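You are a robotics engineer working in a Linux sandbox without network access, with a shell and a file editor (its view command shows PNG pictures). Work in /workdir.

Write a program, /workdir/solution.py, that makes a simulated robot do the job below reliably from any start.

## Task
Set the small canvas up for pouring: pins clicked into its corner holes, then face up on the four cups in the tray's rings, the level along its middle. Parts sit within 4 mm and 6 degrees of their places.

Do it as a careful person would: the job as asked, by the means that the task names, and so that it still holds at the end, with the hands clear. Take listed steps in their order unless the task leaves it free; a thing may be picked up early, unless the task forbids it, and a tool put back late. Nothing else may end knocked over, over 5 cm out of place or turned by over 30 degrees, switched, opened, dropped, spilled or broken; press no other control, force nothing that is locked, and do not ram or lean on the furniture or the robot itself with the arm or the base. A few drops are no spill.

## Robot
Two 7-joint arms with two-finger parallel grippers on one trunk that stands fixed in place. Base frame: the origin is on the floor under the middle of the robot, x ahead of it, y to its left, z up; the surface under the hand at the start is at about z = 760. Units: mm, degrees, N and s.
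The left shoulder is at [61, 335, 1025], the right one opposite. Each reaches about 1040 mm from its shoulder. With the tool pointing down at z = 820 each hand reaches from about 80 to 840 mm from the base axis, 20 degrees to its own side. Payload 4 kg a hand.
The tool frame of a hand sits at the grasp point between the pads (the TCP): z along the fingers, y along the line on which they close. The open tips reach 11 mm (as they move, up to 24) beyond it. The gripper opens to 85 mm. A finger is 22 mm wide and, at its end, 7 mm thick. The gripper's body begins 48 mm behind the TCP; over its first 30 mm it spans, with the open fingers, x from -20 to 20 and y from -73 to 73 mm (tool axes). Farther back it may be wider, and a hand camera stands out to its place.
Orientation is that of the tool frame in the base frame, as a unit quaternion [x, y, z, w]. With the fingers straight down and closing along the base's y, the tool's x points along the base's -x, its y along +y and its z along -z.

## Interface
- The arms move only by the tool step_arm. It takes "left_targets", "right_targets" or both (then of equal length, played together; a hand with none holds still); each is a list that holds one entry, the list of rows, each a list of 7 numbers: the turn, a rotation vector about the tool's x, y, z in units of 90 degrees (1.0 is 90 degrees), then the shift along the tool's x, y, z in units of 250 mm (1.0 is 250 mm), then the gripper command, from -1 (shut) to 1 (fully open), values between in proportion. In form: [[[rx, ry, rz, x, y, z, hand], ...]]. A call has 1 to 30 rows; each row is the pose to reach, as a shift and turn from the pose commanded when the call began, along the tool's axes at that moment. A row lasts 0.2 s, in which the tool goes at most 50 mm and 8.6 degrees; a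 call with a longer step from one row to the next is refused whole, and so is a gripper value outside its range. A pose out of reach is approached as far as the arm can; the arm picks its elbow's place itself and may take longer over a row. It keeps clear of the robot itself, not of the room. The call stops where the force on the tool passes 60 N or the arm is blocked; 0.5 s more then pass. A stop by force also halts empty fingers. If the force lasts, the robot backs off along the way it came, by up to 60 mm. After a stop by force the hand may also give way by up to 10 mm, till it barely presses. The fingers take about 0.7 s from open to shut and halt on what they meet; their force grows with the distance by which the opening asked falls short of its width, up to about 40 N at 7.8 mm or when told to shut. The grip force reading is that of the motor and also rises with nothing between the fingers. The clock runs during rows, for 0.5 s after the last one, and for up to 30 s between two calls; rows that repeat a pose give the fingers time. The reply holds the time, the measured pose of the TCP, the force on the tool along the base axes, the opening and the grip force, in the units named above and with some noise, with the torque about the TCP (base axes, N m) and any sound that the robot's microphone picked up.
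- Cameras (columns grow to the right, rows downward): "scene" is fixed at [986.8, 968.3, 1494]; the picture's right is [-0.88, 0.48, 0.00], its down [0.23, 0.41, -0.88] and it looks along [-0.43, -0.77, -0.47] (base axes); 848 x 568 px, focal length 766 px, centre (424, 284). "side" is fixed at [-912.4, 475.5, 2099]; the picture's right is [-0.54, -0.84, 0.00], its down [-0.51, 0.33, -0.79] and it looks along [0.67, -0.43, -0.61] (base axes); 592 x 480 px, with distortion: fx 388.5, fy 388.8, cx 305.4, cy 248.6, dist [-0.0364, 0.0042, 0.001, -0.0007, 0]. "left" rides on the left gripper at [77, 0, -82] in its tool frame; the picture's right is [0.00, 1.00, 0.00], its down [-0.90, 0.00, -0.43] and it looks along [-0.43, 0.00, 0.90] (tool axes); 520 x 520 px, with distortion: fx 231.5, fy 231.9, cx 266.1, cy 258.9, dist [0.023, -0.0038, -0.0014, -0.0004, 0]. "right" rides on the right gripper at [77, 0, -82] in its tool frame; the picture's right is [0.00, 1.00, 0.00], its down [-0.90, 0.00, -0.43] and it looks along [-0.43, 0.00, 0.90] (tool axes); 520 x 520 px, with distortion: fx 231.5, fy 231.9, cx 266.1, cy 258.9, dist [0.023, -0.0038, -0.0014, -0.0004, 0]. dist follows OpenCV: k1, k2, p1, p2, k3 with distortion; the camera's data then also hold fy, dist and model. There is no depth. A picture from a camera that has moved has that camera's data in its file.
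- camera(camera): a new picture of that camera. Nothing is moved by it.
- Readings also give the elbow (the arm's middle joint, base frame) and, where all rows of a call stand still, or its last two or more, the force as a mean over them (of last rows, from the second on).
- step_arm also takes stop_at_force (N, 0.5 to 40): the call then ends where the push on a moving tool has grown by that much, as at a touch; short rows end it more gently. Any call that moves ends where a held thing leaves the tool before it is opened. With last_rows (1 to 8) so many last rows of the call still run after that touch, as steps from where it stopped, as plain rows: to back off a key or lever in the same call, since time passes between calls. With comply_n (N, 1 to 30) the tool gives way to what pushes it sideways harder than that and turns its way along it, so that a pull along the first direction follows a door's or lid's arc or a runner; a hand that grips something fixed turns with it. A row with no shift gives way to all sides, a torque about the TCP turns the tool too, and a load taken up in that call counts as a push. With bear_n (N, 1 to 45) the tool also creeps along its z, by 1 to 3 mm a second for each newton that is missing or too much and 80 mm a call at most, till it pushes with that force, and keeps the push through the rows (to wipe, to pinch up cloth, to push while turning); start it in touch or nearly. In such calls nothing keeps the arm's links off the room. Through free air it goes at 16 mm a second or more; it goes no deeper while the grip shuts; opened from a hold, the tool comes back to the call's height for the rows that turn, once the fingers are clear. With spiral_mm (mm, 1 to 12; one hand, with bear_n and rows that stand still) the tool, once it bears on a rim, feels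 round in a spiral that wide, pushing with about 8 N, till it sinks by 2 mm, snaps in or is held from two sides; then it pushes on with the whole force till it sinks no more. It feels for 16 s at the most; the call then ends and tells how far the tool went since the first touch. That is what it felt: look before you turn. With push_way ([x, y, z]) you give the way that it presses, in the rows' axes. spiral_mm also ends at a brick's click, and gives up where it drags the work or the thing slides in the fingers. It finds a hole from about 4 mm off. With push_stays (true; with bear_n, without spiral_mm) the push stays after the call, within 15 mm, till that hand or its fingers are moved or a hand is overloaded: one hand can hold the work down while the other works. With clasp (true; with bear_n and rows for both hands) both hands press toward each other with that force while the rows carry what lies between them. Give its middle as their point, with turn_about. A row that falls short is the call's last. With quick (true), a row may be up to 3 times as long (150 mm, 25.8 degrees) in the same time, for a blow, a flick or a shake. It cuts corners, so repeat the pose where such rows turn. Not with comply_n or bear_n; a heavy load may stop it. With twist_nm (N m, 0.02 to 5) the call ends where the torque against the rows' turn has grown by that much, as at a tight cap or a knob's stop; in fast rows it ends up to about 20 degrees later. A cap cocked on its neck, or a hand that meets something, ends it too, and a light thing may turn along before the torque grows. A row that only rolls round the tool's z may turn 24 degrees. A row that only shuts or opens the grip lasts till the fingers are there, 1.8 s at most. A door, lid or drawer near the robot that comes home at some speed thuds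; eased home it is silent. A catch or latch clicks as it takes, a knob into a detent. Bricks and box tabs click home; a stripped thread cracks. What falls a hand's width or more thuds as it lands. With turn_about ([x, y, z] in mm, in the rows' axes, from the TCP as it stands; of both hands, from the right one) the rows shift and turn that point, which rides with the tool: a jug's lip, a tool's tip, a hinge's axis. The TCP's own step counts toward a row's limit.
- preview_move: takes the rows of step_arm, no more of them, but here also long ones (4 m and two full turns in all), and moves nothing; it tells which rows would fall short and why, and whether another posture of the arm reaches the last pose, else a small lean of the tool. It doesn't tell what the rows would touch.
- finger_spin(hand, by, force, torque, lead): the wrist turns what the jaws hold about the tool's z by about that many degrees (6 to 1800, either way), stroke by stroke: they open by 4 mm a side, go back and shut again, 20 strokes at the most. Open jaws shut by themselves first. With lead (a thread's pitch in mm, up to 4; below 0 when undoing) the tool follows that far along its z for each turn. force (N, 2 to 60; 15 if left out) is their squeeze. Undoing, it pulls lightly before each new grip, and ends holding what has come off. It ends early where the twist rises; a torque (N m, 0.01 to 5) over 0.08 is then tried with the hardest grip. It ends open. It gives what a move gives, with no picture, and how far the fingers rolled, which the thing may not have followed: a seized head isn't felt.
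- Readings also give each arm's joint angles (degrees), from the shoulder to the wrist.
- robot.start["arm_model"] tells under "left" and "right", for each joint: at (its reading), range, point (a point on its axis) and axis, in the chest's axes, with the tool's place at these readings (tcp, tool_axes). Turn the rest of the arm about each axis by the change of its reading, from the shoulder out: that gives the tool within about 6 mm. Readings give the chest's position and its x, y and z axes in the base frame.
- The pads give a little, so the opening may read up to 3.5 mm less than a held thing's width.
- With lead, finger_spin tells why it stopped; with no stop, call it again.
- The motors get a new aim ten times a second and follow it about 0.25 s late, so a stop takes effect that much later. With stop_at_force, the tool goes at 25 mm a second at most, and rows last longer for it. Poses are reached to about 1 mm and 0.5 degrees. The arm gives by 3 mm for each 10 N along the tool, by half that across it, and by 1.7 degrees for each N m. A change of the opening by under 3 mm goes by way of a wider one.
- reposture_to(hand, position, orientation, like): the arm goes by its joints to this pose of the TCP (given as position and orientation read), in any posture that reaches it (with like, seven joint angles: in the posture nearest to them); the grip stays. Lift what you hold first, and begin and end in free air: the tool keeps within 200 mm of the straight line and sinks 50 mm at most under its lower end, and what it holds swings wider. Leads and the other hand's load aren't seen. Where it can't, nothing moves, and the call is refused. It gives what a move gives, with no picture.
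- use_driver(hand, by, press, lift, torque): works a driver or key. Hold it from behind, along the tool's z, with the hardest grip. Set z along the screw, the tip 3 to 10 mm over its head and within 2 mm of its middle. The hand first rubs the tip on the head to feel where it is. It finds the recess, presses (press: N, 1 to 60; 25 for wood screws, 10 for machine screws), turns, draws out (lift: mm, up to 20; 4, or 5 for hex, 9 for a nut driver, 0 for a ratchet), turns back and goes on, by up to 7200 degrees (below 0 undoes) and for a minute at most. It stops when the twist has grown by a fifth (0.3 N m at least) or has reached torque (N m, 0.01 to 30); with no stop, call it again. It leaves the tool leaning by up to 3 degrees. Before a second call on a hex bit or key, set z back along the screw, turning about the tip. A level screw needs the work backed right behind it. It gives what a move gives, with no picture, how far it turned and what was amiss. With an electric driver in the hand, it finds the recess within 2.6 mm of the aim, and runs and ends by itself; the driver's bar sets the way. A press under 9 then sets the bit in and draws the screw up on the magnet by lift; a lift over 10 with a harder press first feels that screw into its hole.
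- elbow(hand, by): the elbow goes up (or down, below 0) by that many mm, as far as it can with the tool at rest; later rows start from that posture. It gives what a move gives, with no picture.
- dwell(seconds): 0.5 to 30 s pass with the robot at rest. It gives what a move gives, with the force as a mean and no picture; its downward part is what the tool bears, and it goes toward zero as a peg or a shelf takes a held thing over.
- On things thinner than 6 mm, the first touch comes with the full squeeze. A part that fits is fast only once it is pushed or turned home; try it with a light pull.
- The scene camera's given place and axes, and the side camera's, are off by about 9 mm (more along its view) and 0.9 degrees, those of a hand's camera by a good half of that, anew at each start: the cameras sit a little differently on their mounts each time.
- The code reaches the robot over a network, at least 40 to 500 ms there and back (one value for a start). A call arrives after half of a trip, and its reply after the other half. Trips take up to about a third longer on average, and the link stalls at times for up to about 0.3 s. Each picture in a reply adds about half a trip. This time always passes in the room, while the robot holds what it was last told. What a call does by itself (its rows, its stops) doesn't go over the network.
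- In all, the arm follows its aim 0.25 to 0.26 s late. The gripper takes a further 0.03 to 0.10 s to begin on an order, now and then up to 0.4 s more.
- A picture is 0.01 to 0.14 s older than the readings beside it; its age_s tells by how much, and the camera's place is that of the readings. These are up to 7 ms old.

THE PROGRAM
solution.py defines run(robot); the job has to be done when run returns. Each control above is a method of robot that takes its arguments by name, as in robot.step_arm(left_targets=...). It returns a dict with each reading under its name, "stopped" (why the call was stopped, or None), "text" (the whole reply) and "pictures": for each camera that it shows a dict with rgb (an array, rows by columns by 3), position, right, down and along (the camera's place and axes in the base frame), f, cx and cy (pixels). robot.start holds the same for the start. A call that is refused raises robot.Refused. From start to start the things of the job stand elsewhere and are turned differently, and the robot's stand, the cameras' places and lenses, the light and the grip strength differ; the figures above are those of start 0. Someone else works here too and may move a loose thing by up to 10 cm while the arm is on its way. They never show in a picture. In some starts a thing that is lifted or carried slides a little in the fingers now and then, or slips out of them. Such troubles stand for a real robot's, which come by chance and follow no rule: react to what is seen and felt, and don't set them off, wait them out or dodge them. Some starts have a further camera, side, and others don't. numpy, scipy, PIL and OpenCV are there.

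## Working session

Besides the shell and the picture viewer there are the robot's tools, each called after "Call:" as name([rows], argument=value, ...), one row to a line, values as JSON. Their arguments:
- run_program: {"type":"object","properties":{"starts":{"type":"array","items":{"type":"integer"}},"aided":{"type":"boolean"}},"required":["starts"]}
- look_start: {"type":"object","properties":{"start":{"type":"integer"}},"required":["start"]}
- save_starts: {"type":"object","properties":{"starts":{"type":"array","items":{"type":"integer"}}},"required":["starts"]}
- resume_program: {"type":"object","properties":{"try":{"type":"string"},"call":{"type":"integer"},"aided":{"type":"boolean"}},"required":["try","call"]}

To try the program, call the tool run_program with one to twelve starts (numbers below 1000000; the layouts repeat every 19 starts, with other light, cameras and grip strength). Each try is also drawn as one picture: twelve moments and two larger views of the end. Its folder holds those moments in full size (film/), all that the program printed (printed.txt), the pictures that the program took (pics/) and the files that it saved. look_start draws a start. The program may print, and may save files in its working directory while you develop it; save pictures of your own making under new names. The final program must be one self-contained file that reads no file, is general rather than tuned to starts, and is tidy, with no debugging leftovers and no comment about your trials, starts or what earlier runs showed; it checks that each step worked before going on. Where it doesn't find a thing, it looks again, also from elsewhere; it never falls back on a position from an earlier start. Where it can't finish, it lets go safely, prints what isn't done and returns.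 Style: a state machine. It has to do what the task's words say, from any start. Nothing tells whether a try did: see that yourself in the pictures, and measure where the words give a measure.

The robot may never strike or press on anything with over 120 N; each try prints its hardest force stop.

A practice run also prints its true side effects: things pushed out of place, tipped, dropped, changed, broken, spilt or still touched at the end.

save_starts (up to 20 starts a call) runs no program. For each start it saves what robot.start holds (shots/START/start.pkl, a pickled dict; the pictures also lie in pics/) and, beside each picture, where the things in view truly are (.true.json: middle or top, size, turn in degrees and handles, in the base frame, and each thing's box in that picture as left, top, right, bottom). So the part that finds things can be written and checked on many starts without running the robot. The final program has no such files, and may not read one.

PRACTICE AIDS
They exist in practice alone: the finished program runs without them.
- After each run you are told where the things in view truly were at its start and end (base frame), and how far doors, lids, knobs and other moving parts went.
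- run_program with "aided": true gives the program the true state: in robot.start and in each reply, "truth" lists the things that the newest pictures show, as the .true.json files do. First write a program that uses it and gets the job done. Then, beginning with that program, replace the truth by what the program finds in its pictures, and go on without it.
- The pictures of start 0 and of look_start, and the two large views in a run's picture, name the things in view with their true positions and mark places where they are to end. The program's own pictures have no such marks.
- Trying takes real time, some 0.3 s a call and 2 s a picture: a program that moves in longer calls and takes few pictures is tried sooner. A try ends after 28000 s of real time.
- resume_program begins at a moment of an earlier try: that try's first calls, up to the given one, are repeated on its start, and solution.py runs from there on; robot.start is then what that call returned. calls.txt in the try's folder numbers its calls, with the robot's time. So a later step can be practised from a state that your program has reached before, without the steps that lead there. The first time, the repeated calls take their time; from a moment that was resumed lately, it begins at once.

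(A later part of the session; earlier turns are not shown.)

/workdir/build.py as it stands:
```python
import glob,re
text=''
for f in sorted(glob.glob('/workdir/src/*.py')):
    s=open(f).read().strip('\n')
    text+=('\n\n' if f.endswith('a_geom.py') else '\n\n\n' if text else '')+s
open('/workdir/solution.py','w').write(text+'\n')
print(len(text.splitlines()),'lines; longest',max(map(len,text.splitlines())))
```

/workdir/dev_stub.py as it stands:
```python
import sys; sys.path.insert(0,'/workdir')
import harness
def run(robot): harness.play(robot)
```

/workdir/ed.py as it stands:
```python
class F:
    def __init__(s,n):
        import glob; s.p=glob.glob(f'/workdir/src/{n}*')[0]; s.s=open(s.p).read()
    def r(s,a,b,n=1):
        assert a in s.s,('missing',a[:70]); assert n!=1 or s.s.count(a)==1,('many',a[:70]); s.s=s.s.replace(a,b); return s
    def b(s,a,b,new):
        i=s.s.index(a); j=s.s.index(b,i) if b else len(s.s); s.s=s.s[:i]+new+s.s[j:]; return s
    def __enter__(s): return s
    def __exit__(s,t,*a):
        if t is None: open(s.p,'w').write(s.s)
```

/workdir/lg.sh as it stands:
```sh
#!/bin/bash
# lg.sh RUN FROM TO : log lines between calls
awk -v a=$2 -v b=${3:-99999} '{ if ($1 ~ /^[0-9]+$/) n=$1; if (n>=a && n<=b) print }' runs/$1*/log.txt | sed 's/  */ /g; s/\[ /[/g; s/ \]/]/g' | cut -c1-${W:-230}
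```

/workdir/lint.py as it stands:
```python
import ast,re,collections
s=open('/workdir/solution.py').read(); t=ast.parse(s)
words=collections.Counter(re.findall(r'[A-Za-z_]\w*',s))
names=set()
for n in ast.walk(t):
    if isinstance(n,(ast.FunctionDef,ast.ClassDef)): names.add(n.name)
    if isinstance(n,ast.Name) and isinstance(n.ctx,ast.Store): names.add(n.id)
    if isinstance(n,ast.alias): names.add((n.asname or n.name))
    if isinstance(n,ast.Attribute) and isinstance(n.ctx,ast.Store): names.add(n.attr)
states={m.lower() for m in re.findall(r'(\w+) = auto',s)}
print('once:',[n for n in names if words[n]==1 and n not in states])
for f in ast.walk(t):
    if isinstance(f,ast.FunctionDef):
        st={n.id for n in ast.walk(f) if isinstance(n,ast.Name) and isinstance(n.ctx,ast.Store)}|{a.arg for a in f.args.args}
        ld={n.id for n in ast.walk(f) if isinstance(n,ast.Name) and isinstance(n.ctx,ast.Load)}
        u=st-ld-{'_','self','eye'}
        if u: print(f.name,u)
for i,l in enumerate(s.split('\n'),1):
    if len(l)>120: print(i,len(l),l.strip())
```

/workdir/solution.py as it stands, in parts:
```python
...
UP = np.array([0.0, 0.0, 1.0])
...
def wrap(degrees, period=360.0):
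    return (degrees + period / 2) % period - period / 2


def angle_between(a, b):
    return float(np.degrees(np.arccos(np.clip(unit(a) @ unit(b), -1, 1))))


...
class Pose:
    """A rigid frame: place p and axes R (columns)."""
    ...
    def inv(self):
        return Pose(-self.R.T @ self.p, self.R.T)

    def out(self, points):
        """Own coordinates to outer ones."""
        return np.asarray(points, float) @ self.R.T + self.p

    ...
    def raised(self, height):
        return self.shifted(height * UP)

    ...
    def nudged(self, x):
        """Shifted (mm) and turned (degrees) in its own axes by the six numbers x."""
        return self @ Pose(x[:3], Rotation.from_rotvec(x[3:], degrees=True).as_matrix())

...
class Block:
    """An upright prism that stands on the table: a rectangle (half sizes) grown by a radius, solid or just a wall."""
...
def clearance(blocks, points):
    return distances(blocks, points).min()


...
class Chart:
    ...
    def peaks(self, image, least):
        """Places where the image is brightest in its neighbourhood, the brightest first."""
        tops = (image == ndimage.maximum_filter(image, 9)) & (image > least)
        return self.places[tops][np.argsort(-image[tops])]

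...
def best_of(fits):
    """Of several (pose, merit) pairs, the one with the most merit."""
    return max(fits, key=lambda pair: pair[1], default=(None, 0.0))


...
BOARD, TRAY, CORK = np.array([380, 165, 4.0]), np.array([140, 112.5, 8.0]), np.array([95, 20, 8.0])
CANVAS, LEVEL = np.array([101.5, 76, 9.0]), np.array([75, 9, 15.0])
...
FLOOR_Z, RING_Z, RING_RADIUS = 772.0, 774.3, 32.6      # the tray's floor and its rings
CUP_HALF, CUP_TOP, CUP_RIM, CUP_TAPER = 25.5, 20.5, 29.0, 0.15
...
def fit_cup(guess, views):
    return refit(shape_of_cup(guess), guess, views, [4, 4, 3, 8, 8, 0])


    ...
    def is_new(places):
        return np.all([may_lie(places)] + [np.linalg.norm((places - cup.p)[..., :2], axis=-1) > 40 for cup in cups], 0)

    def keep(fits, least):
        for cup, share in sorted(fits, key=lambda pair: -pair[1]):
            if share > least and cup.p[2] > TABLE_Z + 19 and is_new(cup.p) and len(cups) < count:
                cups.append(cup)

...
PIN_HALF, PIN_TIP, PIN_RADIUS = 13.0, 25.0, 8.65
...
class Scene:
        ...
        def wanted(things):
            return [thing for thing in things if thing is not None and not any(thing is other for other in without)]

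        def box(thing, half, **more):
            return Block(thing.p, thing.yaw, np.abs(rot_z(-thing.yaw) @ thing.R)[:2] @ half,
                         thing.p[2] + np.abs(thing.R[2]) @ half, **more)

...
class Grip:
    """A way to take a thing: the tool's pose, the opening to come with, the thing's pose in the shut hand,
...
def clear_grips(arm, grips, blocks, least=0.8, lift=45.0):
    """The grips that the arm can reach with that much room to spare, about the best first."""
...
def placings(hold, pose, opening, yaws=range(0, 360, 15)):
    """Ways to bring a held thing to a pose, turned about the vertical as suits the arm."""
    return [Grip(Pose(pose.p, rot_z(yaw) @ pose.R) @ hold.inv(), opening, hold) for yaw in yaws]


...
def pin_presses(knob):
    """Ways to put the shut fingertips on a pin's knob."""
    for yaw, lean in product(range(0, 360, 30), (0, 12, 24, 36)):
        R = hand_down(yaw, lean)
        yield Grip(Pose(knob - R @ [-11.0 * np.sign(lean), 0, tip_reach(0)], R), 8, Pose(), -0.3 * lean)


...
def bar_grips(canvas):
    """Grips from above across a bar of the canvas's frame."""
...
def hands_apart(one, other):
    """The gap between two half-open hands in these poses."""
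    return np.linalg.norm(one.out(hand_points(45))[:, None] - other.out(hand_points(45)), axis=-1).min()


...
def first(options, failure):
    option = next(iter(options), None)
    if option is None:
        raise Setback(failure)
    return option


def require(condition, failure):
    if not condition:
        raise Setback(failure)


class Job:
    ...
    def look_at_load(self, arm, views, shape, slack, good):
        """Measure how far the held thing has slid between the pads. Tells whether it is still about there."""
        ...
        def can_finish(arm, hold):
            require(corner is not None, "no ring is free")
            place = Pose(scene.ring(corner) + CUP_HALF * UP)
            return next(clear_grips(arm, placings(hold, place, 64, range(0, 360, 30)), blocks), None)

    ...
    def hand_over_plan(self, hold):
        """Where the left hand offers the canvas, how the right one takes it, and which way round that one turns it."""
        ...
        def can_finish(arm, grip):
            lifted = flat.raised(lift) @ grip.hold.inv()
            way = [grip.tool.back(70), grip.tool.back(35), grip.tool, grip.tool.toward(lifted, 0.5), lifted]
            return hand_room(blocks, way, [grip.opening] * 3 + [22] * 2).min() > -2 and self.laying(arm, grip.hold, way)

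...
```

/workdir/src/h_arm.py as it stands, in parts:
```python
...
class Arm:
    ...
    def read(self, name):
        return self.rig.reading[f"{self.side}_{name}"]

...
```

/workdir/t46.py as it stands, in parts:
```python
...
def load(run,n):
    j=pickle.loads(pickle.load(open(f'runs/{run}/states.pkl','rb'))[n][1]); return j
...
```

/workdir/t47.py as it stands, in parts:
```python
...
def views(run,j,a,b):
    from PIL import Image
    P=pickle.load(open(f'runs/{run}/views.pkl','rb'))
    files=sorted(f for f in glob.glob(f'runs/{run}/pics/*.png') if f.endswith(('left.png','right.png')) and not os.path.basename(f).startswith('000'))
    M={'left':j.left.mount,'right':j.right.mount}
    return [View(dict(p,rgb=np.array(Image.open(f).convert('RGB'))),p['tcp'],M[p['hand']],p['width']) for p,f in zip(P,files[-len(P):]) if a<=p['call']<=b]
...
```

```bash
cd /workdir && cat > e1.py <<'E'
from ed import F
with F('f') as f:
    f.r('''    """A chart, and how surely a round thing is at each place of it; without `bright`, it may also be darker than its ground."""''',
'''    """A chart, and how surely a round thing is at each place of it. Unless `bright`, it may be dark as well."""''')
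    f.r('''    keep((fit_cup(Pose(place).raised(-CUP_HALF), views) for place in chart.peaks(score * is_new(chart.places), 0.27)[:9]), 0.5)
''','''    tops = chart.peaks(score * is_new(chart.places), 0.27)[:9]
    keep((fit_cup(Pose(top).raised(-CUP_HALF), views) for top in tops), 0.5)
''')
    f.r('''            pose, share = best_of([(pose, share), (askew.nudged([0, 0, 0, -lean, 0, 0]), askew_share - 0.1 - abs(lean) / 250)])
''','''            righted = askew.nudged([0, 0, 0, -lean, 0, 0])
            pose, share = best_of([(pose, share), (righted, askew_share - 0.1 - abs(lean) / 250)])
''')
with F('i') as f:
    f.r('''            and abs(wrap(thing.yaw - place.yaw, 180)) < angle and angle_between(thing.R[:, 2], place.R[:, 2]) < angle + 1)''',
'''            and abs(wrap(thing.yaw - place.yaw, 180)) < angle
            and angle_between(thing.R[:, 2], place.R[:, 2]) < angle + 1)''')
    f.r('''        blocks = [box(self.board, BOARD), box(self.tray, TRAY, wall=7), Block(self.tray.p, self.tray.yaw, TRAY[:2], FLOOR_Z)]
''','''        tray = self.tray
        blocks = [box(self.board, BOARD), box(tray, TRAY, wall=7), Block(tray.p, tray.yaw, TRAY[:2], FLOOR_Z)]
''')
    f.r('''        blocks += [box(cork, CORK) for cork in wanted([self.cork])] + [box(level, LEVEL) for level in wanted([self.level])]
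''','''        blocks += [box(thing, half) for thing, half in ((self.cork, CORK), (self.level, LEVEL)) if wanted([thing])]
''')
with F('j') as f:
    f.r('''    return Grip(canvas @ (dipped if dip else tool), opening, tool.inv(), -0.5 * abs(swing) - 0.2 * abs(aside) - 0.6 * dip,
                2 * CANVAS[2])
''','''    merit = -0.5 * abs(swing) - 0.2 * abs(aside) - 0.6 * dip
    return Grip(canvas @ (dipped if dip else tool), opening, tool.inv(), merit, 2 * CANVAS[2])
''')
with F('k') as f:
    f.r('''        require(abs(arm.width - grip.width + 1) < grip.play and arm.width > arm.opening + 2, f"the fingers missed the {name}")
''','''        require(abs(arm.width - grip.width + 1) < grip.play and arm.width > arm.opening + 2,
                f"the fingers missed the {name}")
''')
    f.r('''                        yield from ((pin, grip) for grip in clear_grips(arm, placings(arm.hold, pin, opening, [0]), blocks))
''','''                        for grip in clear_grips(arm, placings(arm.hold, pin, opening, [0]), blocks):
                            yield pin, grip
''')
    f.r('''        knob = pin.out([-PIN_HALF, 0, 0])
        press = first(clear_grips(arm, pin_presses(knob + 4 * UP), scene.blocks(), -2), "the pin's knob is out of reach").tool
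''','''        presses = pin_presses(pin.out([-PIN_HALF, 0, 0]) + 4 * UP)
        press = first(clear_grips(arm, presses, scene.blocks(), -2), "the pin's knob is out of reach").tool
''')
    f.r('''        require(self.look_at_load(arm, [view], cup_shape, [1.5, 1.5, 12, 2, 2, 0], 0.3), "the cup isn't where the fingers took it")
''','''        require(self.look_at_load(arm, [view], cup_shape, [1.5, 1.5, 12, 2, 2, 0], 0.3),
                "the cup isn't where the fingers took it")
''')
    f.r('''                if (clearance(blocks, np.array([pose.out(skin) for pose in poses])) > 15 and hands_apart(offer, grip.tool) >= 25
''','''                if (clearance(blocks, np.array([pose.out(skin) for pose in poses])) > 15
                        and hands_apart(offer, grip.tool) >= 25
''')
    f.r('''        grip = first((grip for grip in clear_grips(arm, bar_grips(canvas), scene.blocks()) if self.hand_over_plan(grip.hold)),
                     "the canvas can't be taken")
''','''        grips = clear_grips(arm, bar_grips(canvas), scene.blocks())
        grip = first((grip for grip in grips if self.hand_over_plan(grip.hold)), "the canvas can't be taken")
''')
    f.r('''        arm, grip = first(((arm, grip) for arm in arms for grip in clear_grips(arm, grips, blocks) if can_finish(arm, grip.hold)),
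                          "the level can't be taken")
''','''        arm, grip = first(((arm, grip) for arm in arms for grip in clear_grips(arm, grips, blocks)
                           if can_finish(arm, grip.hold)), "the level can't be taken")
''')
    f.r('''        except Setback as setback:
            self.setbacks, self.scene.hovering''','''        except (Setback, ValueError) as setback:        # a fit that degenerates is a setback too
            self.setbacks, self.scene.hovering''')
E
python e1.py; python build.py; python lint.py; cp dev_stub.py solution.py; sed -i "s/^GLARE=.*/GLARE={}/" cfg.py; python -c "print([(s,s%19) for s in range(200000,200012)])"
```

```text
2242 lines; longest 120
once: ['__matmul__']
[(200000, 6), (200001, 7), (200002, 8), (200003, 9), (200004, 10), (200005, 11), (200006, 12), (200007, 13), (200008, 14), (200009, 15), (200010, 16), (200011, 17)]
```

Call:
run_program(starts=[100024,200000,200001,200002,200003,200004,200005,200006,200007,200008,200009,200010], aided=true)

```text
start 100024: the program ran to its end; ended at 737 s after 380 calls; force stops 0; side effects: none; picture: runs/041_start100024/film.png
truly, at the start (base frame, mm): drip tray middle [635.0, 8.0, 776.0], turned -89.0 degrees; riser cup middle [460.0, 24.0, 793.0], turned -92.0 degrees; riser cup middle [408.0, -266.0, 791.0], turned 118.0 degrees; riser cup middle [681.0, -229.0, 793.0], turned -120.0 degrees; riser cup middle [686.0, -346.0, 793.0], turned 60.0 degrees; small canvas middle [645.0, 273.0, 777.0], turned -90.0 degrees; pocket level middle [497.0, -354.0, 783.0], turned 93.0 degrees; giant push pin middle [537.0, 329.0, 777.0], turned -172.0 degrees; giant push pin middle [409.0, -5.0, 769.0], turned -177.0 degrees; giant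 push pin middle [409.0, 107.0, 769.0], turned 5.0 degrees; giant push pin middle [406.0, 231.0, 771.0], turned 88.0 degrees; cork block middle [485.0, 260.0, 776.0], turned -90.0 degrees; blue work board middle [585.0, 0.0, 764.0], turned -90.0 degrees; teal paint bottle middle [874.0, 92.0, 870.0], turned -91.0 degrees; gold paint bottle middle [873.0, 47.0, 870.0], turned -91.0 degrees; cream paint bottle middle [874.0, 3.0, 870.0], turned -91.0 degrees
truly, at the end (base frame, mm): drip tray middle [635.0, 8.0, 776.0], turned -89.0 degrees; riser cup middle [694.0, 94.0, 797.0], turned -136.0 degrees; riser cup middle [575.0, 92.0, 797.0], turned 103.0 degrees; riser cup middle [696.0, -76.0, 797.0], turned -120.0 degrees; riser cup middle [576.0, -79.0, 797.0], turned 60.0 degrees; small canvas middle [635.0, 8.0, 855.0], turned -89.0 degrees; pocket level middle [635.0, 8.0, 879.0], turned 91.0 degrees; cork block middle [485.0, 260.0, 776.0], turned -90.0 degrees; pour stand leaflet middle [583.0, 670.0, 893.0], turned -58.0 degrees
380 The canvas is set up for pouring.
calls 380 setbacks 0 real 728

start 200000: the program ran to its end; ended at 821 s after 392 calls; force stops 0; side effects: none; picture: runs/041_start200000/film.png
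truly, at the start (base frame, mm): drip tray middle [605.0, -3.0, 776.0], turned -90.0 degrees; riser cup middle [444.0, -1.0, 793.0], turned 98.0 degrees; riser cup middle [488.0, -323.0, 793.0], turned -28.0 degrees; riser cup middle [663.0, -216.0, 793.0], turned 113.0 degrees; riser cup middle [680.0, -420.0, 785.0], turned -58.0 degrees; small canvas middle [682.0, 238.0, 777.0], turned -5.0 degrees; pocket level middle [420.0, -147.0, 783.0], turned -84.0 degrees; giant push pin middle [399.0, 175.0, 771.0], turned 73.0 degrees; giant push pin middle [457.0, 379.0, 774.0], turned -176.0 degrees; giant push pin middle [419.0, 85.0, 777.0], turned -45.0 degrees; giant push pin middle [510.0, 207.0, 777.0], turned -170.0 degrees; cork block middle [472.0, 258.0, 776.0], turned -90.0 degrees; blue work board middle [570.0, -2.0, 764.0], turned -90.0 degrees; dark blue paint bottle middle [876.0, -91.0, 870.0], turned -92.0 degrees
truly, at the end (base frame, mm): drip tray middle [605.0, -3.0, 776.0], turned -90.0 degrees; riser cup middle [665.0, -88.0, 797.0], turned 100.0 degrees; riser cup middle [547.0, 83.0, 797.0], turned -59.0 degrees; riser cup middle [665.0, 83.0, 797.0], turned 111.0 degrees; riser cup middle [545.0, -87.0, 797.0], turned -58.0 degrees; small canvas middle [607.0, -1.0, 855.0], turned -91.0 degrees; pocket level middle [606.0, -2.0, 879.0], turned -91.0 degrees; giant push pin middle [668.0, 83.0, 839.0], turned -54.0 degrees; giant push pin middle [548.0, 85.0, 839.0], turned 102.0 degrees; cork block middle [472.0, 258.0, 776.0], turned -90.0 degrees; pour stand leaflet middle [579.0, 672.0, 893.0], turned -57.0 degrees
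truly, parts that move: teal paint bottle nozzle turns from 0 (shut) to 180 (open) degrees: 0 at the start, 0 to 0 on the way, 0 at the end
392 The canvas is set up for pouring.
calls 392 setbacks 0 real 731

start 200001: the program ran to its end; ended at 794 s after 391 calls; force stops 0; side effects: none; picture: runs/041_start200001/film.png
truly, at the start (base frame, mm): drip tray middle [670.0, 0.0, 776.0], turned -90.0 degrees; riser cup middle [647.0, -228.0, 793.0], turned -136.0 degrees; riser cup middle [631.0, -358.0, 793.0], turned -152.0 degrees; riser cup middle [778.0, -200.0, 793.0], turned -135.0 degrees; riser cup middle [740.0, -310.0, 793.0], turned 120.0 degrees; small canvas middle [695.0, 273.0, 777.0], turned -90.0 degrees; pocket level middle [504.0, -252.0, 783.0], turned -34.0 degrees; giant push pin middle [490.0, 42.0, 777.0], turned 11.0 degrees; giant push pin middle [590.0, 406.0, 769.0], turned 151.0 degrees; giant push pin middle [484.0, 151.0, 777.0], turned -43.0 degrees; giant push pin middle [521.0, -49.0, 777.0], turned -3.0 degrees; cork block middle [535.0, 260.0, 776.0], turned -90.0 degrees; blue work board middle [635.0, 0.0, 764.0], turned -90.0 degrees
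truly, at the end (base frame, mm): drip tray middle [670.0, 0.0, 776.0], turned -90.0 degrees; riser cup middle [729.0, -85.0, 797.0], turned -136.0 degrees; riser cup middle [609.0, -86.0, 797.0], turned -152.0 degrees; riser cup middle [731.0, 85.0, 797.0], turned -135.0 degrees; riser cup middle [610.0, 87.0, 797.0], turned 120.0 degrees; small canvas middle [670.0, 0.0, 855.0], turned -90.0 degrees; pocket level middle [670.0, 0.0, 879.0], turned -90.0 degrees; giant push pin middle [610.0, 86.0, 839.0], turned 48.0 degrees; giant push pin middle [730.0, -85.0, 839.0], turned -79.0 degrees; giant push pin middle [610.0, -85.0, 839.0], turned 145.0 degrees; giant push pin middle [730.0, 86.0, 839.0], turned 10.0 degrees; cork block middle [535.0, 260.0, 776.0], turned -90.0 degrees; pour stand leaflet middle [644.0, 682.0, 893.0], turned -61.0 degrees
truly, parts that move: dark blue paint bottle nozzle turns from 0 (shut) to 180 (open) degrees: 0 at the start, 0 to 0 on the way, 0 at the end
391 The canvas is set up for pouring.
calls 391 setbacks 0 real 743

start 200002: the program ran to its end; ended at 722 s after 390 calls; force stops 0; side effects: none; picture: runs/041_start200002/film.png
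truly, at the start (base frame, mm): drip tray middle [635.0, 8.0, 776.0], turned -89.0 degrees; riser cup middle [460.0, 24.0, 793.0], turned -92.0 degrees; riser cup middle [408.0, -266.0, 791.0], turned 118.0 degrees; riser cup middle [681.0, -229.0, 793.0], turned -120.0 degrees; riser cup middle [686.0, -346.0, 793.0], turned 60.0 degrees; small canvas middle [645.0, 273.0, 777.0], turned -90.0 degrees; pocket level middle [497.0, -354.0, 783.0], turned 93.0 degrees; giant push pin middle [537.0, 329.0, 777.0], turned -172.0 degrees; giant push pin middle [409.0, -5.0, 769.0], turned -177.0 degrees; giant push pin middle [409.0, 107.0, 769.0], turned 5.0 degrees; giant push pin middle [406.0, 231.0, 771.0], turned 88.0 degrees; cork block middle [485.0, 260.0, 776.0], turned -90.0 degrees; blue work board middle [585.0, 0.0, 764.0], turned -90.0 degrees
truly, at the end (base frame, mm): drip tray middle [635.0, 8.0, 776.0], turned -89.0 degrees; riser cup middle [692.0, 94.0, 797.0], turned -136.0 degrees; riser cup middle [574.0, 92.0, 797.0], turned 74.0 degrees; riser cup middle [696.0, -77.0, 797.0], turned -120.0 degrees; riser cup middle [576.0, -79.0, 797.0], turned 59.0 degrees; small canvas middle [635.0, 8.0, 855.0], turned -89.0 degrees; pocket level middle [635.0, 8.0, 879.0], turned 90.0 degrees; giant push pin middle [576.0, -78.0, 839.0], turned 19.0 degrees; giant push pin middle [694.0, 94.0, 839.0], turned -62.0 degrees; giant push pin middle [574.0, 93.0, 839.0], turned -2.0 degrees; cork block middle [485.0, 260.0, 776.0], turned -90.0 degrees; pour stand leaflet middle [583.0, 670.0, 893.0], turned -58.0 degrees
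390 The canvas is set up for pouring.
calls 390 setbacks 0 real 681

start 200003: the program ran to its end; ended at 820 s after 423 calls; force stops 0; side effects: none; picture: runs/041_start200003/film.png
truly, at the start (base frame, mm): drip tray middle [620.0, 0.0, 776.0], turned -90.0 degrees; riser cup middle [571.0, -283.0, 793.0], turned 51.0 degrees; riser cup middle [589.0, -374.0, 793.0], turned 174.0 degrees; riser cup middle [690.0, -215.0, 793.0], turned 50.0 degrees; riser cup middle [690.0, -310.0, 793.0], turned 120.0 degrees; small canvas middle [642.0, 292.0, 777.0], turned -14.0 degrees; pocket level middle [432.0, -85.0, 783.0], turned 94.0 degrees; giant push pin middle [480.0, 95.0, 777.0], turned 65.0 degrees; giant push pin middle [404.0, 59.0, 779.0], turned -97.0 degrees; giant push pin middle [403.0, 313.0, 769.0], turned 159.0 degrees; giant push pin middle [400.0, 162.0, 769.0], turned 19.0 degrees; cork block middle [485.0, 260.0, 776.0], turned -90.0 degrees; blue work board middle [585.0, 0.0, 764.0], turned -90.0 degrees; stand cup middle [837.0, -425.0, 786.0], turned -10.0 degrees; paint cup middle [760.0, -575.0, 816.0], turned -70.0 degrees; dark blue paint bottle middle [876.0, -91.0, 870.0], turned -92.0 degrees
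truly, at the end (base frame, mm): drip tray middle [620.0, 0.0, 776.0], turned -90.0 degrees; riser cup middle [680.0, -87.0, 797.0], turned 51.0 degrees; riser cup middle [559.0, -85.0, 797.0], turned 174.0 degrees; riser cup middle [680.0, 86.0, 797.0], turned 50.0 degrees; riser cup middle [559.0, 85.0, 797.0], turned 120.0 degrees; small canvas middle [620.0, 0.0, 855.0], turned -90.0 degrees; pocket level middle [620.0, 0.0, 879.0], turned 90.0 degrees; giant push pin middle [680.0, 86.0, 839.0], turned 95.0 degrees; giant push pin middle [560.0, 85.0, 839.0], turned 26.0 degrees; giant push pin middle [561.0, -86.0, 839.0], turned -48.0 degrees; cork block middle [485.0, 260.0, 776.0], turned -90.0 degrees; pour stand leaflet middle [578.0, 652.0, 893.0], turned -60.0 degrees
truly, parts that move: dryer switch slides from 0 (shut) to 16 (open) mm: -0 at the start, -0 to -0 on the way, -0 at the end
423 The canvas is set up for pouring.
calls 423 setbacks 0 real 735

start 200004: the program ran to its end; ended at 1248 s after 589 calls; force stops 0; side effects: none; picture: runs/041_start200004/film.png
truly, at the start (base frame, mm): drip tray middle [610.0, -82.0, 776.0], turned -89.0 degrees; riser cup middle [443.0, -174.0, 793.0], turned 45.0 degrees; riser cup middle [589.0, -486.0, 790.0], turned -79.0 degrees; riser cup middle [704.0, -290.0, 793.0], turned -180.0 degrees; riser cup middle [684.0, -392.0, 793.0], turned 121.0 degrees; small canvas middle [674.0, 241.0, 777.0], turned -3.0 degrees; pocket level middle [467.0, -412.0, 783.0], turned 97.0 degrees; giant push pin middle [523.0, 105.0, 777.0], turned -88.0 degrees; giant push pin middle [516.0, 188.0, 777.0], turned 25.0 degrees; giant push pin middle [426.0, -35.0, 777.0], turned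 67.0 degrees; giant push pin middle [420.0, -104.0, 777.0], turned -7.0 degrees; cork block middle [473.0, 176.0, 776.0], turned -89.0 degrees; blue work board middle [575.0, -83.0, 764.0], turned -89.0 degrees; paint cup middle [760.0, -675.0, 816.0], turned -70.0 degrees
truly, at the end (base frame, mm): drip tray middle [610.0, -82.0, 776.0], turned -89.0 degrees; riser cup middle [671.0, 5.0, 797.0], turned 45.0 degrees; riser cup middle [552.0, -168.0, 797.0], turned -78.0 degrees; riser cup middle [670.0, -168.0, 797.0], turned -179.0 degrees; riser cup middle [549.0, 2.0, 797.0], turned 120.0 degrees; small canvas middle [610.0, -82.0, 855.0], turned -89.0 degrees; pocket level middle [611.0, -82.0, 879.0], turned 90.0 degrees; giant push pin middle [671.0, -167.0, 839.0], turned -21.0 degrees; giant push pin middle [549.0, 2.0, 839.0], turned -143.0 degrees; giant push pin middle [669.0, 4.0, 839.0], turned -116.0 degrees; giant push pin middle [551.0, -169.0, 839.0], turned 99.0 degrees; pour stand leaflet middle [579.0, 578.0, 893.0], turned -63.0 degrees; cork block middle [473.0, 176.0, 776.0], turned -89.0 degrees
truly, parts that move: dryer switch slides from 0 (shut) to 16 (open) mm: -0 at the start, -0 to -0 on the way, -0 at the end; teal paint bottle nozzle turns from 0 (shut) to 180 (open) degrees: 0 at the start, 0 to 0 on the way, 0 at the end; dark blue paint bottle nozzle turns from 0 (shut) to 180 (open) degrees: 0 at the start, 0 to 0 on the way, 0 at the end
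62 PICK_PIN: the pin has moved
196 SEAT_PIN: the left arm stopped in row 16 (left hand): the held thing left the tool; the commanded pose is now the measured one
258 SEAT_PIN: the left arm stopped in row 13 (left hand): the held thing left the tool; the commanded pose is now the measured one
483 PASS_CANVAS: the left arm stopped in row 2 (left hand): the held thing left the tool; the commanded pose is now the measured one
589 The canvas is set up for pouring.
calls 589 setbacks 4 real 1119

start 200005: the program ran to its end; ended at 851 s after 435 calls; force stops 0; side effects: none; picture: runs/041_start200005/film.png
truly, at the start (base frame, mm): drip tray middle [622.0, -86.0, 776.0], turned -91.0 degrees; riser cup middle [530.0, -268.0, 793.0], turned -6.0 degrees; riser cup middle [429.0, -134.0, 793.0], turned 111.0 degrees; riser cup middle [674.0, -489.0, 790.0], turned -85.0 degrees; riser cup middle [649.0, -386.0, 793.0], turned -13.0 degrees; small canvas middle [654.0, 186.0, 777.0], turned -91.0 degrees; pocket level middle [506.0, -377.0, 783.0], turned -176.0 degrees; giant push pin middle [536.0, 262.0, 777.0], turned -32.0 degrees; giant push pin middle [475.0, 48.0, 777.0], turned -11.0 degrees; giant push pin middle [462.0, 242.0, 777.0], turned -29.0 degrees; giant push pin middle [435.0, -34.0, 777.0], turned 54.0 degrees; cork block middle [493.0, 177.0, 776.0], turned -91.0 degrees; blue work board middle [587.0, -85.0, 764.0], turned -91.0 degrees
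truly, at the end (base frame, mm): drip tray middle [622.0, -86.0, 776.0], turned -91.0 degrees; riser cup middle [683.0, -1.0, 797.0], turned -6.0 degrees; riser cup middle [680.0, -172.0, 797.0], turned 111.0 degrees; riser cup middle [559.0, -169.0, 797.0], turned -85.0 degrees; riser cup middle [564.0, 1.0, 797.0], turned -13.0 degrees; small canvas middle [623.0, -85.0, 855.0], turned -91.0 degrees; pocket level middle [623.0, -85.0, 879.0], turned -91.0 degrees; giant push pin middle [561.0, -170.0, 839.0], turned 144.0 degrees; pour stand leaflet middle [591.0, 559.0, 893.0], turned -66.0 degrees; cork block middle [493.0, 177.0, 776.0], turned -91.0 degrees
truly, parts that move: dryer switch slides from 0 (shut) to 16 (open) mm: -0 at the start, -0 to -0 on the way, -0 at the end
435 The canvas is set up for pouring.
calls 435 setbacks 0 real 792

start 200006: the program ran to its end; ended at 826 s after 425 calls; force stops 0; side effects: none; picture: runs/041_start200006/film.png
truly, at the start (base frame, mm): drip tray middle [670.0, 0.0, 776.0], turned -90.0 degrees; riser cup middle [661.0, -267.0, 793.0], turned 67.0 degrees; riser cup middle [625.0, -404.0, 790.0], turned 111.0 degrees; riser cup middle [808.0, -215.0, 792.0], turned -95.0 degrees; riser cup middle [784.0, -332.0, 793.0], turned 11.0 degrees; small canvas middle [714.0, 239.0, 777.0], turned -1.0 degrees; pocket level middle [526.0, -178.0, 783.0], turned -170.0 degrees; giant push pin middle [433.0, 279.0, 769.0], turned 144.0 degrees; giant push pin middle [481.0, 192.0, 777.0], turned 26.0 degrees; giant push pin middle [575.0, 241.0, 777.0], turned -24.0 degrees; giant push pin middle [483.0, 124.0, 777.0], turned -89.0 degrees; cork block middle [535.0, 260.0, 776.0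], turned -90.0 degrees; blue work board middle [635.0, 0.0, 764.0], turned -90.0 degrees
truly, at the end (base frame, mm): drip tray middle [670.0, 0.0, 776.0], turned -90.0 degrees; riser cup middle [729.0, -85.0, 797.0], turned 67.0 degrees; riser cup middle [610.0, -86.0, 797.0], turned 67.0 degrees; riser cup middle [732.0, 85.0, 797.0], turned -96.0 degrees; riser cup middle [609.0, 86.0, 797.0], turned 13.0 degrees; small canvas middle [671.0, 1.0, 855.0], turned 90.0 degrees; pocket level middle [671.0, -1.0, 879.0], turned 90.0 degrees; giant push pin middle [611.0, 86.0, 839.0], turned -97.0 degrees; giant push pin middle [731.0, 86.0, 839.0], turned 100.0 degrees; cork block middle [534.0, 260.0, 776.0], turned -90.0 degrees; pour stand leaflet middle [646.0, 677.0, 893.0], turned -62.0 degrees
truly, parts that move: teal paint bottle nozzle turns from 0 (shut) to 180 (open) degrees: 0 at the start, 0 to 0 on the way, 0 at the end; dark blue paint bottle nozzle turns from 0 (shut) to 180 (open) degrees: 0 at the start, 0 to 0 on the way, 0 at the end
278 PLACE_CUP: the right arm stopped in row 11 (right hand): the held thing left the tool; the commanded pose is now the measured one
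425 The canvas is set up for pouring.
calls 425 setbacks 1 real 824

start 200007: the program ran to its end; ended at 969 s after 454 calls; force stops 0; side effects: none; picture: runs/041_start200007/film.png
truly, at the start (base frame, mm): drip tray middle [670.0, -100.0, 776.0], turned -90.0 degrees; riser cup middle [474.0, -343.0, 793.0], turned -99.0 degrees; riser cup middle [624.0, -502.0, 790.0], turned 137.0 degrees; riser cup middle [795.0, -297.0, 793.0], turned 17.0 degrees; riser cup middle [728.0, -474.0, 793.0], turned 91.0 degrees; small canvas middle [720.0, 193.0, 777.0], turned -123.0 degrees; pocket level middle [478.0, -221.0, 783.0], turned 84.0 degrees; giant push pin middle [442.0, -24.0, 769.0], turned -21.0 degrees; giant push pin middle [567.0, 235.0, 777.0], turned 162.0 degrees; giant push pin middle [499.0, -51.0, 777.0], turned 117.0 degrees; giant push pin middle [466.0, 95.0, 773.0], turned -67.0 degrees; cork block middle [535.0, 160.0, 776.0], turned -90.0 degrees; blue work board middle [635.0, -100.0, 764.0], turned -90.0 degrees
truly, at the end (base frame, mm): drip tray middle [670.0, -100.0, 776.0], turned -90.0 degrees; riser cup middle [730.0, -186.0, 797.0], turned -83.0 degrees; riser cup middle [609.0, -186.0, 797.0], turned 159.0 degrees; riser cup middle [729.0, -16.0, 797.0], turned 17.0 degrees; riser cup middle [610.0, -14.0, 797.0], turned 91.0 degrees; small canvas middle [670.0, -99.0, 855.0], turned -90.0 degrees; pocket level middle [669.0, -99.0, 879.0], turned 90.0 degrees; giant push pin middle [730.0, -13.0, 839.0], turned -153.0 degrees; giant push pin middle [730.0, -184.0, 839.0], turned 121.0 degrees; giant push pin middle [610.0, -14.0, 839.0], turned 5.0 degrees; giant push pin middle [610.0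, -185.0, 839.0], turned 175.0 degrees; pour stand leaflet middle [637.0, 568.0, 893.0], turned -57.0 degrees; cork block middle [535.0, 160.0, 776.0], turned -90.0 degrees
truly, parts that move: teal paint bottle nozzle turns from 0 (shut) to 180 (open) degrees: 0 at the start, 0 to 0 on the way, 0 at the end; dryer switch slides from 0 (shut) to 16 (open) mm: -0 at the start, -0 to -0 on the way, -0 at the end; dark blue paint bottle nozzle turns from 0 (shut) to 180 (open) degrees: 0 at the start, 0 to 0 on the way, 0 at the end
176 PICK_PIN: the left arm stopped in row 3 (left hand): the held thing left the tool; the commanded pose is now the measured one
328 PICK_CUP: the cup has moved
454 The canvas is set up for pouring.
calls 454 setbacks 2 real 929

start 200008: the program ran to its end; ended at 1048 s after 491 calls; force stops 0; side effects: none; picture: runs/041_start200008/film.png
truly, at the start (base frame, mm): drip tray middle [670.0, -50.0, 776.0], turned -90.0 degrees; riser cup middle [475.0, -173.0, 793.0], turned -30.0 degrees; riser cup middle [606.0, -446.0, 791.0], turned 34.0 degrees; riser cup middle [740.0, -265.0, 793.0], turned 50.0 degrees; riser cup middle [747.0, -441.0, 792.0], turned 87.0 degrees; small canvas middle [718.0, 250.0, 777.0], turned 118.0 degrees; pocket level middle [485.0, -321.0, 783.0], turned -107.0 degrees; giant push pin middle [495.0, 249.0, 777.0], turned 155.0 degrees; giant push pin middle [489.0, 48.0, 777.0], turned 88.0 degrees; giant push pin middle [490.0, 124.0, 777.0], turned 91.0 degrees; giant push pin middle [577.0, 261.0, 777.0], turned -33.0 degrees; cork block middle [535.0, 210.0, 776.0], turned -90.0 degrees; blue work board middle [635.0, -50.0, 764.0], turned -90.0 degrees
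truly, at the end (base frame, mm): drip tray middle [670.0, -50.0, 776.0], turned -90.0 degrees; riser cup middle [731.0, -137.0, 797.0], turned -29.0 degrees; riser cup middle [610.0, -137.0, 797.0], turned 35.0 degrees; riser cup middle [731.0, 35.0, 797.0], turned 60.0 degrees; riser cup middle [609.0, 35.0, 797.0], turned 87.0 degrees; small canvas middle [670.0, -50.0, 855.0], turned 90.0 degrees; pocket level middle [670.0, -50.0, 879.0], turned -90.0 degrees; giant push pin middle [730.0, 35.0, 839.0], turned -178.0 degrees; giant push pin middle [610.0, -136.0, 839.0], turned -95.0 degrees; giant push pin middle [610.0, 35.0, 839.0], turned 64.0 degrees; pour stand leaflet middle [625.0, 620.0, 893.0], turned -60.0 degrees; cork block middle [535.0, 210.0, 776.0], turned -90.0 degrees
truly, parts that move: teal paint bottle nozzle turns from 0 (shut) to 180 (open) degrees: 0 at the start, 0 to 0 on the way, 0 at the end; dryer switch slides from 0 (shut) to 16 (open) mm: -0 at the start, -0 to -0 on the way, -0 at the end
112 SEAT_PIN: the left arm stopped in row 13 (left hand): the held thing left the tool; the commanded pose is now the measured one
491 The canvas is set up for pouring.
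calls 491 setbacks 1 real 926

start 200009: the program ran to its end; ended at 736 s after 357 calls; force stops 0; side effects: none; picture: runs/041_start200009/film.png
truly, at the start (base frame, mm): drip tray middle [670.0, -50.0, 776.0], turned -90.0 degrees; riser cup middle [606.0, -304.0, 793.0], turned 49.0 degrees; riser cup middle [449.0, -249.0, 790.0], turned 27.0 degrees; riser cup middle [776.0, -251.0, 793.0], turned -153.0 degrees; riser cup middle [714.0, -362.0, 793.0], turned 65.0 degrees; small canvas middle [719.0, 223.0, 777.0], turned -165.0 degrees; pocket level middle [535.0, -310.0, 783.0], turned -86.0 degrees; giant push pin middle [479.0, 176.0, 777.0], turned 139.0 degrees; giant push pin middle [457.0, -71.0, 769.0], turned -166.0 degrees; giant push pin middle [492.0, 18.0, 777.0], turned -65.0 degrees; giant push pin middle [522.0, -133.0, 777.0], turned 177.0 degrees; blue work board middle [635.0, -50.0, 764.0], turned -90.0 degrees; cork block middle [535.0, 210.0, 776.0], turned -90.0 degrees; teal paint bottle middle [924.0, 42.0, 870.0], turned -91.0 degrees; gold paint bottle middle [923.0, -3.0, 870.0], turned -91.0 degrees; cream paint bottle middle [924.0, -47.0, 870.0], turned -91.0 degrees
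truly, at the end (base frame, mm): drip tray middle [670.0, -50.0, 776.0], turned -90.0 degrees; riser cup middle [730.0, -136.0, 797.0], turned 49.0 degrees; riser cup middle [610.0, 35.0, 797.0], turned -3.0 degrees; riser cup middle [729.0, 35.0, 797.0], turned -138.0 degrees; riser cup middle [610.0, -134.0, 797.0], turned 66.0 degrees; small canvas middle [670.0, -50.0, 855.0], turned -90.0 degrees; pocket level middle [670.0, -49.0, 879.0], turned -90.0 degrees; cork block middle [535.0, 210.0, 776.0], turned -90.0 degrees; pour stand leaflet middle [631.0, 632.0, 893.0], turned -60.0 degrees
357 The canvas is set up for pouring.
calls 357 setbacks 0 real 729

start 200010: the program ran to its end; ended at 884 s after 467 calls; force stops 0; side effects: none; picture: runs/041_start200010/film.png
truly, at the start (base frame, mm): drip tray middle [620.0, 0.0, 776.0], turned -90.0 degrees; riser cup middle [406.0, -289.0, 791.0], turned 50.0 degrees; riser cup middle [538.0, -389.0, 792.0], turned 2.0 degrees; riser cup middle [628.0, -376.0, 793.0], turned -164.0 degrees; riser cup middle [722.0, -364.0, 793.0], turned 175.0 degrees; small canvas middle [645.0, 273.0, 777.0], turned -90.0 degrees; pocket level middle [532.0, -217.0, 783.0], turned -51.0 degrees; giant push pin middle [521.0, 314.0, 777.0], turned -162.0 degrees; giant push pin middle [550.0, 436.0, 769.0], turned -17.0 degrees; giant push pin middle [444.0, 327.0, 777.0], turned 79.0 degrees; giant push pin middle [445.0, 61.0, 777.0], turned -9.0 degrees; cork block middle [485.0, 260.0, 776.0], turned -90.0 degrees; blue work board middle [585.0, 0.0, 764.0], turned -90.0 degrees; teal paint bottle middle [874.0, 92.0, 870.0], turned -91.0 degrees; gold paint bottle middle [873.0, 47.0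, 870.0], turned -91.0 degrees
truly, at the end (base frame, mm): drip tray middle [620.0, 0.0, 776.0], turned -90.0 degrees; riser cup middle [680.0, 84.0, 797.0], turned -71.0 degrees; riser cup middle [559.0, -85.0, 797.0], turned 1.0 degrees; riser cup middle [560.0, 86.0, 797.0], turned -164.0 degrees; riser cup middle [680.0, -86.0, 797.0], turned 175.0 degrees; small canvas middle [619.0, 0.0, 856.0], turned -90.0 degrees; pocket level middle [620.0, 2.0, 880.0], turned -90.0 degrees; giant push pin middle [680.0, 86.0, 839.0], turned -8.0 degrees; giant push pin middle [679.0, -85.0, 839.0], turned 161.0 degrees; giant push pin middle [560.0, 86.0, 840.0], turned -12.0 degrees; giant push pin middle [559.0, -85.0, 839.0], turned 161.0 degrees; cork block middle [485.0, 260.0, 776.0], turned -90.0 degrees; pour stand leaflet middle [583.0, 681.0, 893.0], turned -59.0 degrees
truly, parts that move: dryer switch slides from 0 (shut) to 16 (open) mm: -0 at the start, -0 to -0 on the way, -0 at the end
332 PICK_CUP: the cup has moved
467 The canvas is set up for pouring.
calls 467 setbacks 1 real 855
```

```bash
cd /workdir; for r in runs/041* runs/040_start6011; do echo -n "$r snaps $(grep -c "snap" $r/log.txt) "; grep -A60 "CHECK" $r/log.txt | grep "refit canvas_face" | tail -1 | sed 's/.*\[//'; done; grep -h "heard" runs/04[01]*/log.txt | sed "s/.*'heard'//" | sort | uniq -c; grep "snap" runs/041_start200010/log.txt | cut -c1-150; cat > t70.py <<'E'
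import pickle,sys
for run in ('041_start200010','040_start6011','041_start200009'):
    P=pickle.load(open(f'runs/{run}/views.pkl','rb')); seen={}
    for p in P[-14:]:
        for t in p.get('truth') or []:
            if t['name'] in('giant push pin','small canvas','pocket level','riser cup'): seen[(t['name'],tuple(round(x/30) for x in t['centre'][:2]))]=(t['centre'].tolist(),t['tilt'])
    print(run); [print('  ',k[0],v) for k,v in sorted(seen.items())]
E
python t70.py
```

```text
runs/041_start100024 snaps 4 <635.6 7.9 853.9 y90.6 e0.1 z179.8> 0.95]
runs/041_start200000 snaps 4 <606.2 -1.4 854.4 y89.1 e0.2 z179.8> 0.99]
runs/041_start200001 snaps 4 <670.2 0.2 854.3 y90.0 e0.0 z179.7> 1.00]
runs/041_start200002 snaps 4 <635.5 7.6 854.7 y90.5 e0.1 z179.9> 0.92]
runs/041_start200003 snaps 4 <620.1 -0.1 854.7 y90.4 e-0.1 z179.8> 0.95]
runs/041_start200004 snaps 4 <610.6 -82.8 854.1 y90.4 e-0.1 z179.7> 0.99]
runs/041_start200005 snaps 4 <622.9 -85.5 854.5 y88.9 e0.1 z179.6> 0.98]
runs/041_start200006 snaps 4 <670.6 0.4 854.3 y90.3 e0.3 z179.6> 0.98]
runs/041_start200007 snaps 4 <670.1 -99.3 854.7 y89.9 e0.3 z179.5> 0.97]
runs/041_start200008 snaps 4 <670.2 -50.3 854.5 y90.3 e0.3 z179.7> 0.98]
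runs/041_start200009 snaps 4 <670.1 -50.0 854.5 y90.3 e0.4 z179.6> 0.99]
runs/041_start200010 snaps 4 <619.3 0.7 855.1 y89.7 e0.1 z179.8> 0.93]
runs/040_start6011 snaps 4 <669.8 -1.0 854.8 y89.9 e0.1 z179.9> 0.99]
     95 : 'snap'}
      4 : 'thud'}
83 step l 4 t190 [696.9 202.9 815.5] yaw-61 z46 F [-0.1  0.2 -1.1] w 16.4 30.3 [-32  63 -45  88 -12  21  84]  3 :  as much as was asked {'heard': 'sna
140 step l 4 t289 [705.  342.1 816.8] yaw91 z45 F [-0.6 -0.1 -1.1] w 16.2 30.3 [  31   73   39   48    7   76 -105]  3 :  as much as was asked {'heard
188 step l 4 t377 [580.8 168.8 816.8] yaw75 z46 F [-0.5 -0.4 -1.4] w 16.4 31.0 [  55   63   34   72   13   68 -116]  2 :  as much as was asked {'heard
242 step l 4 t470 [585.4 341.4 817.3] yaw90 z46 F [ 0.5 -0.1 -1.1] w 17.0 30.6 [  41   60   36   81   14   60 -115]  2 :  as much as was asked {'heardTraceback (most recent call last):
  File "/workdir/t70.py", line 6, in <module>
    if t['name'] in('giant push pin','small canvas','pocket level','riser cup'): seen[(t['name'],tuple(round(x/30) for x in t['centre'][:2]))]=(t['centre'].tolist(),t['tilt'])
                                                                                                                                                ^^^^^^^^^^^^^^^^^^
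AttributeError: 'list' object has no attribute 'tolist'
```

```bash
cd /workdir && sed -i "s/t\['centre'\].tolist()/t['centre']/" t70.py && python t70.py; W=170 ./lg.sh 041_start200010 236 246; grep -B3 -A3 "snap" runs/041_start200010/log.txt | tail -8 | sed 's/  */ /g' | cut -c1-150 >/dev/null; python - <<'E'
import re,glob
# state after every snap: was the push continued?
for f in sorted(glob.glob('/workdir/runs/041*/log.txt'))[:12]:
    L=open(f).read().split('\n'); out=[]
    for i,l in enumerate(L):
        if 'snap' in l:
            m=re.search(r'F \[(.*?)\]',l); out.append(m.group(1).split()[2])
    print(f.split('/')[3],out)
E
```

```text
041_start200010
   giant push pin ([545.0, 167.0, 964.0], 0)
   giant push pin ([544.0, 338.0, 962.0], 1)
   giant push pin ([559.0, -85.0, 839.0], 179)
   giant push pin ([560.0, 86.0, 840.0], 180)
   giant push pin ([585.0, 188.0, 794.0], 1)
   giant push pin ([585.0, 359.0, 794.0], 0)
   giant push pin ([666.0, 168.0, 964.0], 0)
   giant push pin ([664.0, 339.0, 961.0], 1)
   giant push pin ([679.0, -85.0, 839.0], 180)
   giant push pin ([680.0, 86.0, 839.0], 180)
   giant push pin ([706.0, 188.0, 794.0], 1)
   giant push pin ([706.0, 360.0, 793.0], 1)
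   pocket level ([532.0, -217.0, 783.0], 0)
   pocket level ([620.0, 2.0, 880.0], 0)
   riser cup ([559.0, -85.0, 797.0], 0)
   riser cup ([560.0, 86.0, 797.0], 0)
   riser cup ([680.0, -86.0, 797.0], 0)
   riser cup ([680.0, 84.0, 797.0], 0)
   small canvas ([605.0, 253.0, 946.0], 1)
   small canvas ([619.0, 0.0, 856.0], 180)
   small canvas ([646.0, 274.0, 777.0], 0)
040_start6011
   giant push pin ([610.0, -86.0, 839.0], 180)
   giant push pin ([610.0, 85.0, 839.0], 180)
   giant push pin ([730.0, -86.0, 839.0], 180)
   pocket level ([537.0, -195.0, 777.0], 90)
   pocket level ([625.0, -64.0, 880.0], 0)
   pocket level ([670.0, -1.0, 880.0], 0)
   riser cup ([610.0, -87.0, 797.0], 0)
   riser cup ([610.0, 84.0, 797.0], 0)
   riser cup ([731.0, -85.0, 797.0], 0)
   riser cup ([729.0, 86.0, 797.0], 0)
   small canvas ([670.0, -1.0, 856.0], 180)
041_start200009
   giant push pin ([610.0, -136.0, 839.0], 180)
   giant push pin ([610.0, -135.0, 839.0], 180)
   giant push pin ([609.0, 36.0, 839.0], 180)
   giant push pin ([596.0, 115.0, 962.0], 1)
   giant push pin ([596.0, 287.0, 959.0], 1)
   giant push pin ([621.0, 257.0, 793.0], 0)
   giant push pin ([652.0, 142.0, 793.0], 0)
   giant push pin ([730.0, -136.0, 864.0], 180)
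   giant push pin ([730.0, -135.0, 839.0], 180)
   giant push pin ([729.0, 36.0, 840.0], 180)
   giant push pin ([716.0, 116.0, 962.0], 1)
   giant push pin ([716.0, 287.0, 960.0], 1)
   giant push pin ([786.0, 303.0, 793.0], 1)
   giant push pin ([818.0, 187.0, 794.0], 1)
   pocket level ([535.0, -310.0, 783.0], 0)
   pocket level ([670.0, -49.0, 879.0], 0)
   riser cup ([610.0, -134.0, 797.0], 0)
   riser cup ([610.0, 35.0, 797.0], 0)
   riser cup ([730.0, -136.0, 797.0], 0)
   riser cup ([729.0, 35.0, 797.0], 0)
   small canvas ([670.0, -50.0, 855.0], 180)
   small canvas ([656.0, 201.0, 945.0], 1)
   small canvas ([719.0, 222.0, 777.0], 0)
236 step l 2 t463 [584.6 339.4 844.8] yaw90 z45 F [0.4 0.3 0.7] w 17.0 31.3 [41 57 37 81 15 62 -114] 
237 step l 3 t464 [584.6 342.2 828.4] yaw89 z45 F [-0.1 -0.7 0.3] w 17.0 30.9 [40 59 36 81 14 62 -114] 
238 step l 2 t465 [585.4 341.2 828.7] yaw90 z45 F [0.5 0.3 0.] w 17.0 30.8 [41 59 36 81 14 61 -115] 
239 step l 2 t466 [585.4 341.3 827.7] yaw90 z45 F [0.5 1. 0.1] w 17.0 30.7 [40 59 36 81 14 61 -114] 
240 step l 2 t467 [584.7 341.4 828.] yaw89 z46 F [-0.3 -0.9 0.4] w 17.0 30.2 [41 59 36 81 15 62 -114] 
241 step l 3 t469 [585.1 341.5 819.2] yaw90 z45 F [-0.6 0.2 -0.6] w 17.0 31.1 [41 60 36 81 14 60 -115] 3 : as much as was asked 
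242 step l 4 t470 [585.4 341.4 817.3] yaw90 z46 F [0.5 -0.1 -1.1] w 17.0 30.6 [41 60 36 81 14 60 -115] 2 : as much as was asked {'heard': 'snap'}
243 step l 3 t472 [585.4 341.4 817.3] yaw90 z46 F [-0.3 0. -0.2] w 30.5 0.1 [41 60 36 81 14 60 -115] 
244 step l 3 t473 [586.1 342.6 862.7] yaw90 z45 F [0. -0.6 -0.1] w 30.5 0.1 [41 56 37 80 15 64 -112] 
== 244 CHOOSE real 534
== 244 PICK_CUP real 534
245 step l 12 t476 [483.4 379.2 969.4] yaw45 z17 F [-0.2 0.1 0.3] w 30.5 0.0 [14 27 17 90 7 73 -46] 
246 step l 11 t479 [397.7 409.9 1059.] yaw-0 z0 F [-0.4 0.3 0.] w 30.5 0.1 [-4 5 10 98 -1 76 15] 
041_start100024 ['-1.5', '-1.', '-2.4', '-0.1']
041_start200000 ['3.3', '2.1', '-1.', '-0.2']
041_start200001 ['-1.3', '-0.6', '1.3', '-0.8']
041_start200002 ['-1.7', '-0.1', '-0.4', '-0.7']
041_start200003 ['-0.1', '-0.4', '-0.6', '0.1']
041_start200004 ['3.1', '3.1', '0.6', '-0.5']
041_start200005 ['0.6', '-0.9', '-1.3', '-1.2']
041_start200006 ['-1.9', '-1.2', '-1.1', '-0.8']
041_start200007 ['16.3', '-0.2', '26.2', '-0.3']
041_start200008 ['15.8', '0.2', '4.7', '-0.2']
041_start200009 ['4.9', '-1.3', '-0.6', '-1.3']
041_start200010 ['-1.1', '-1.1', '-1.4', '-1.1']
```

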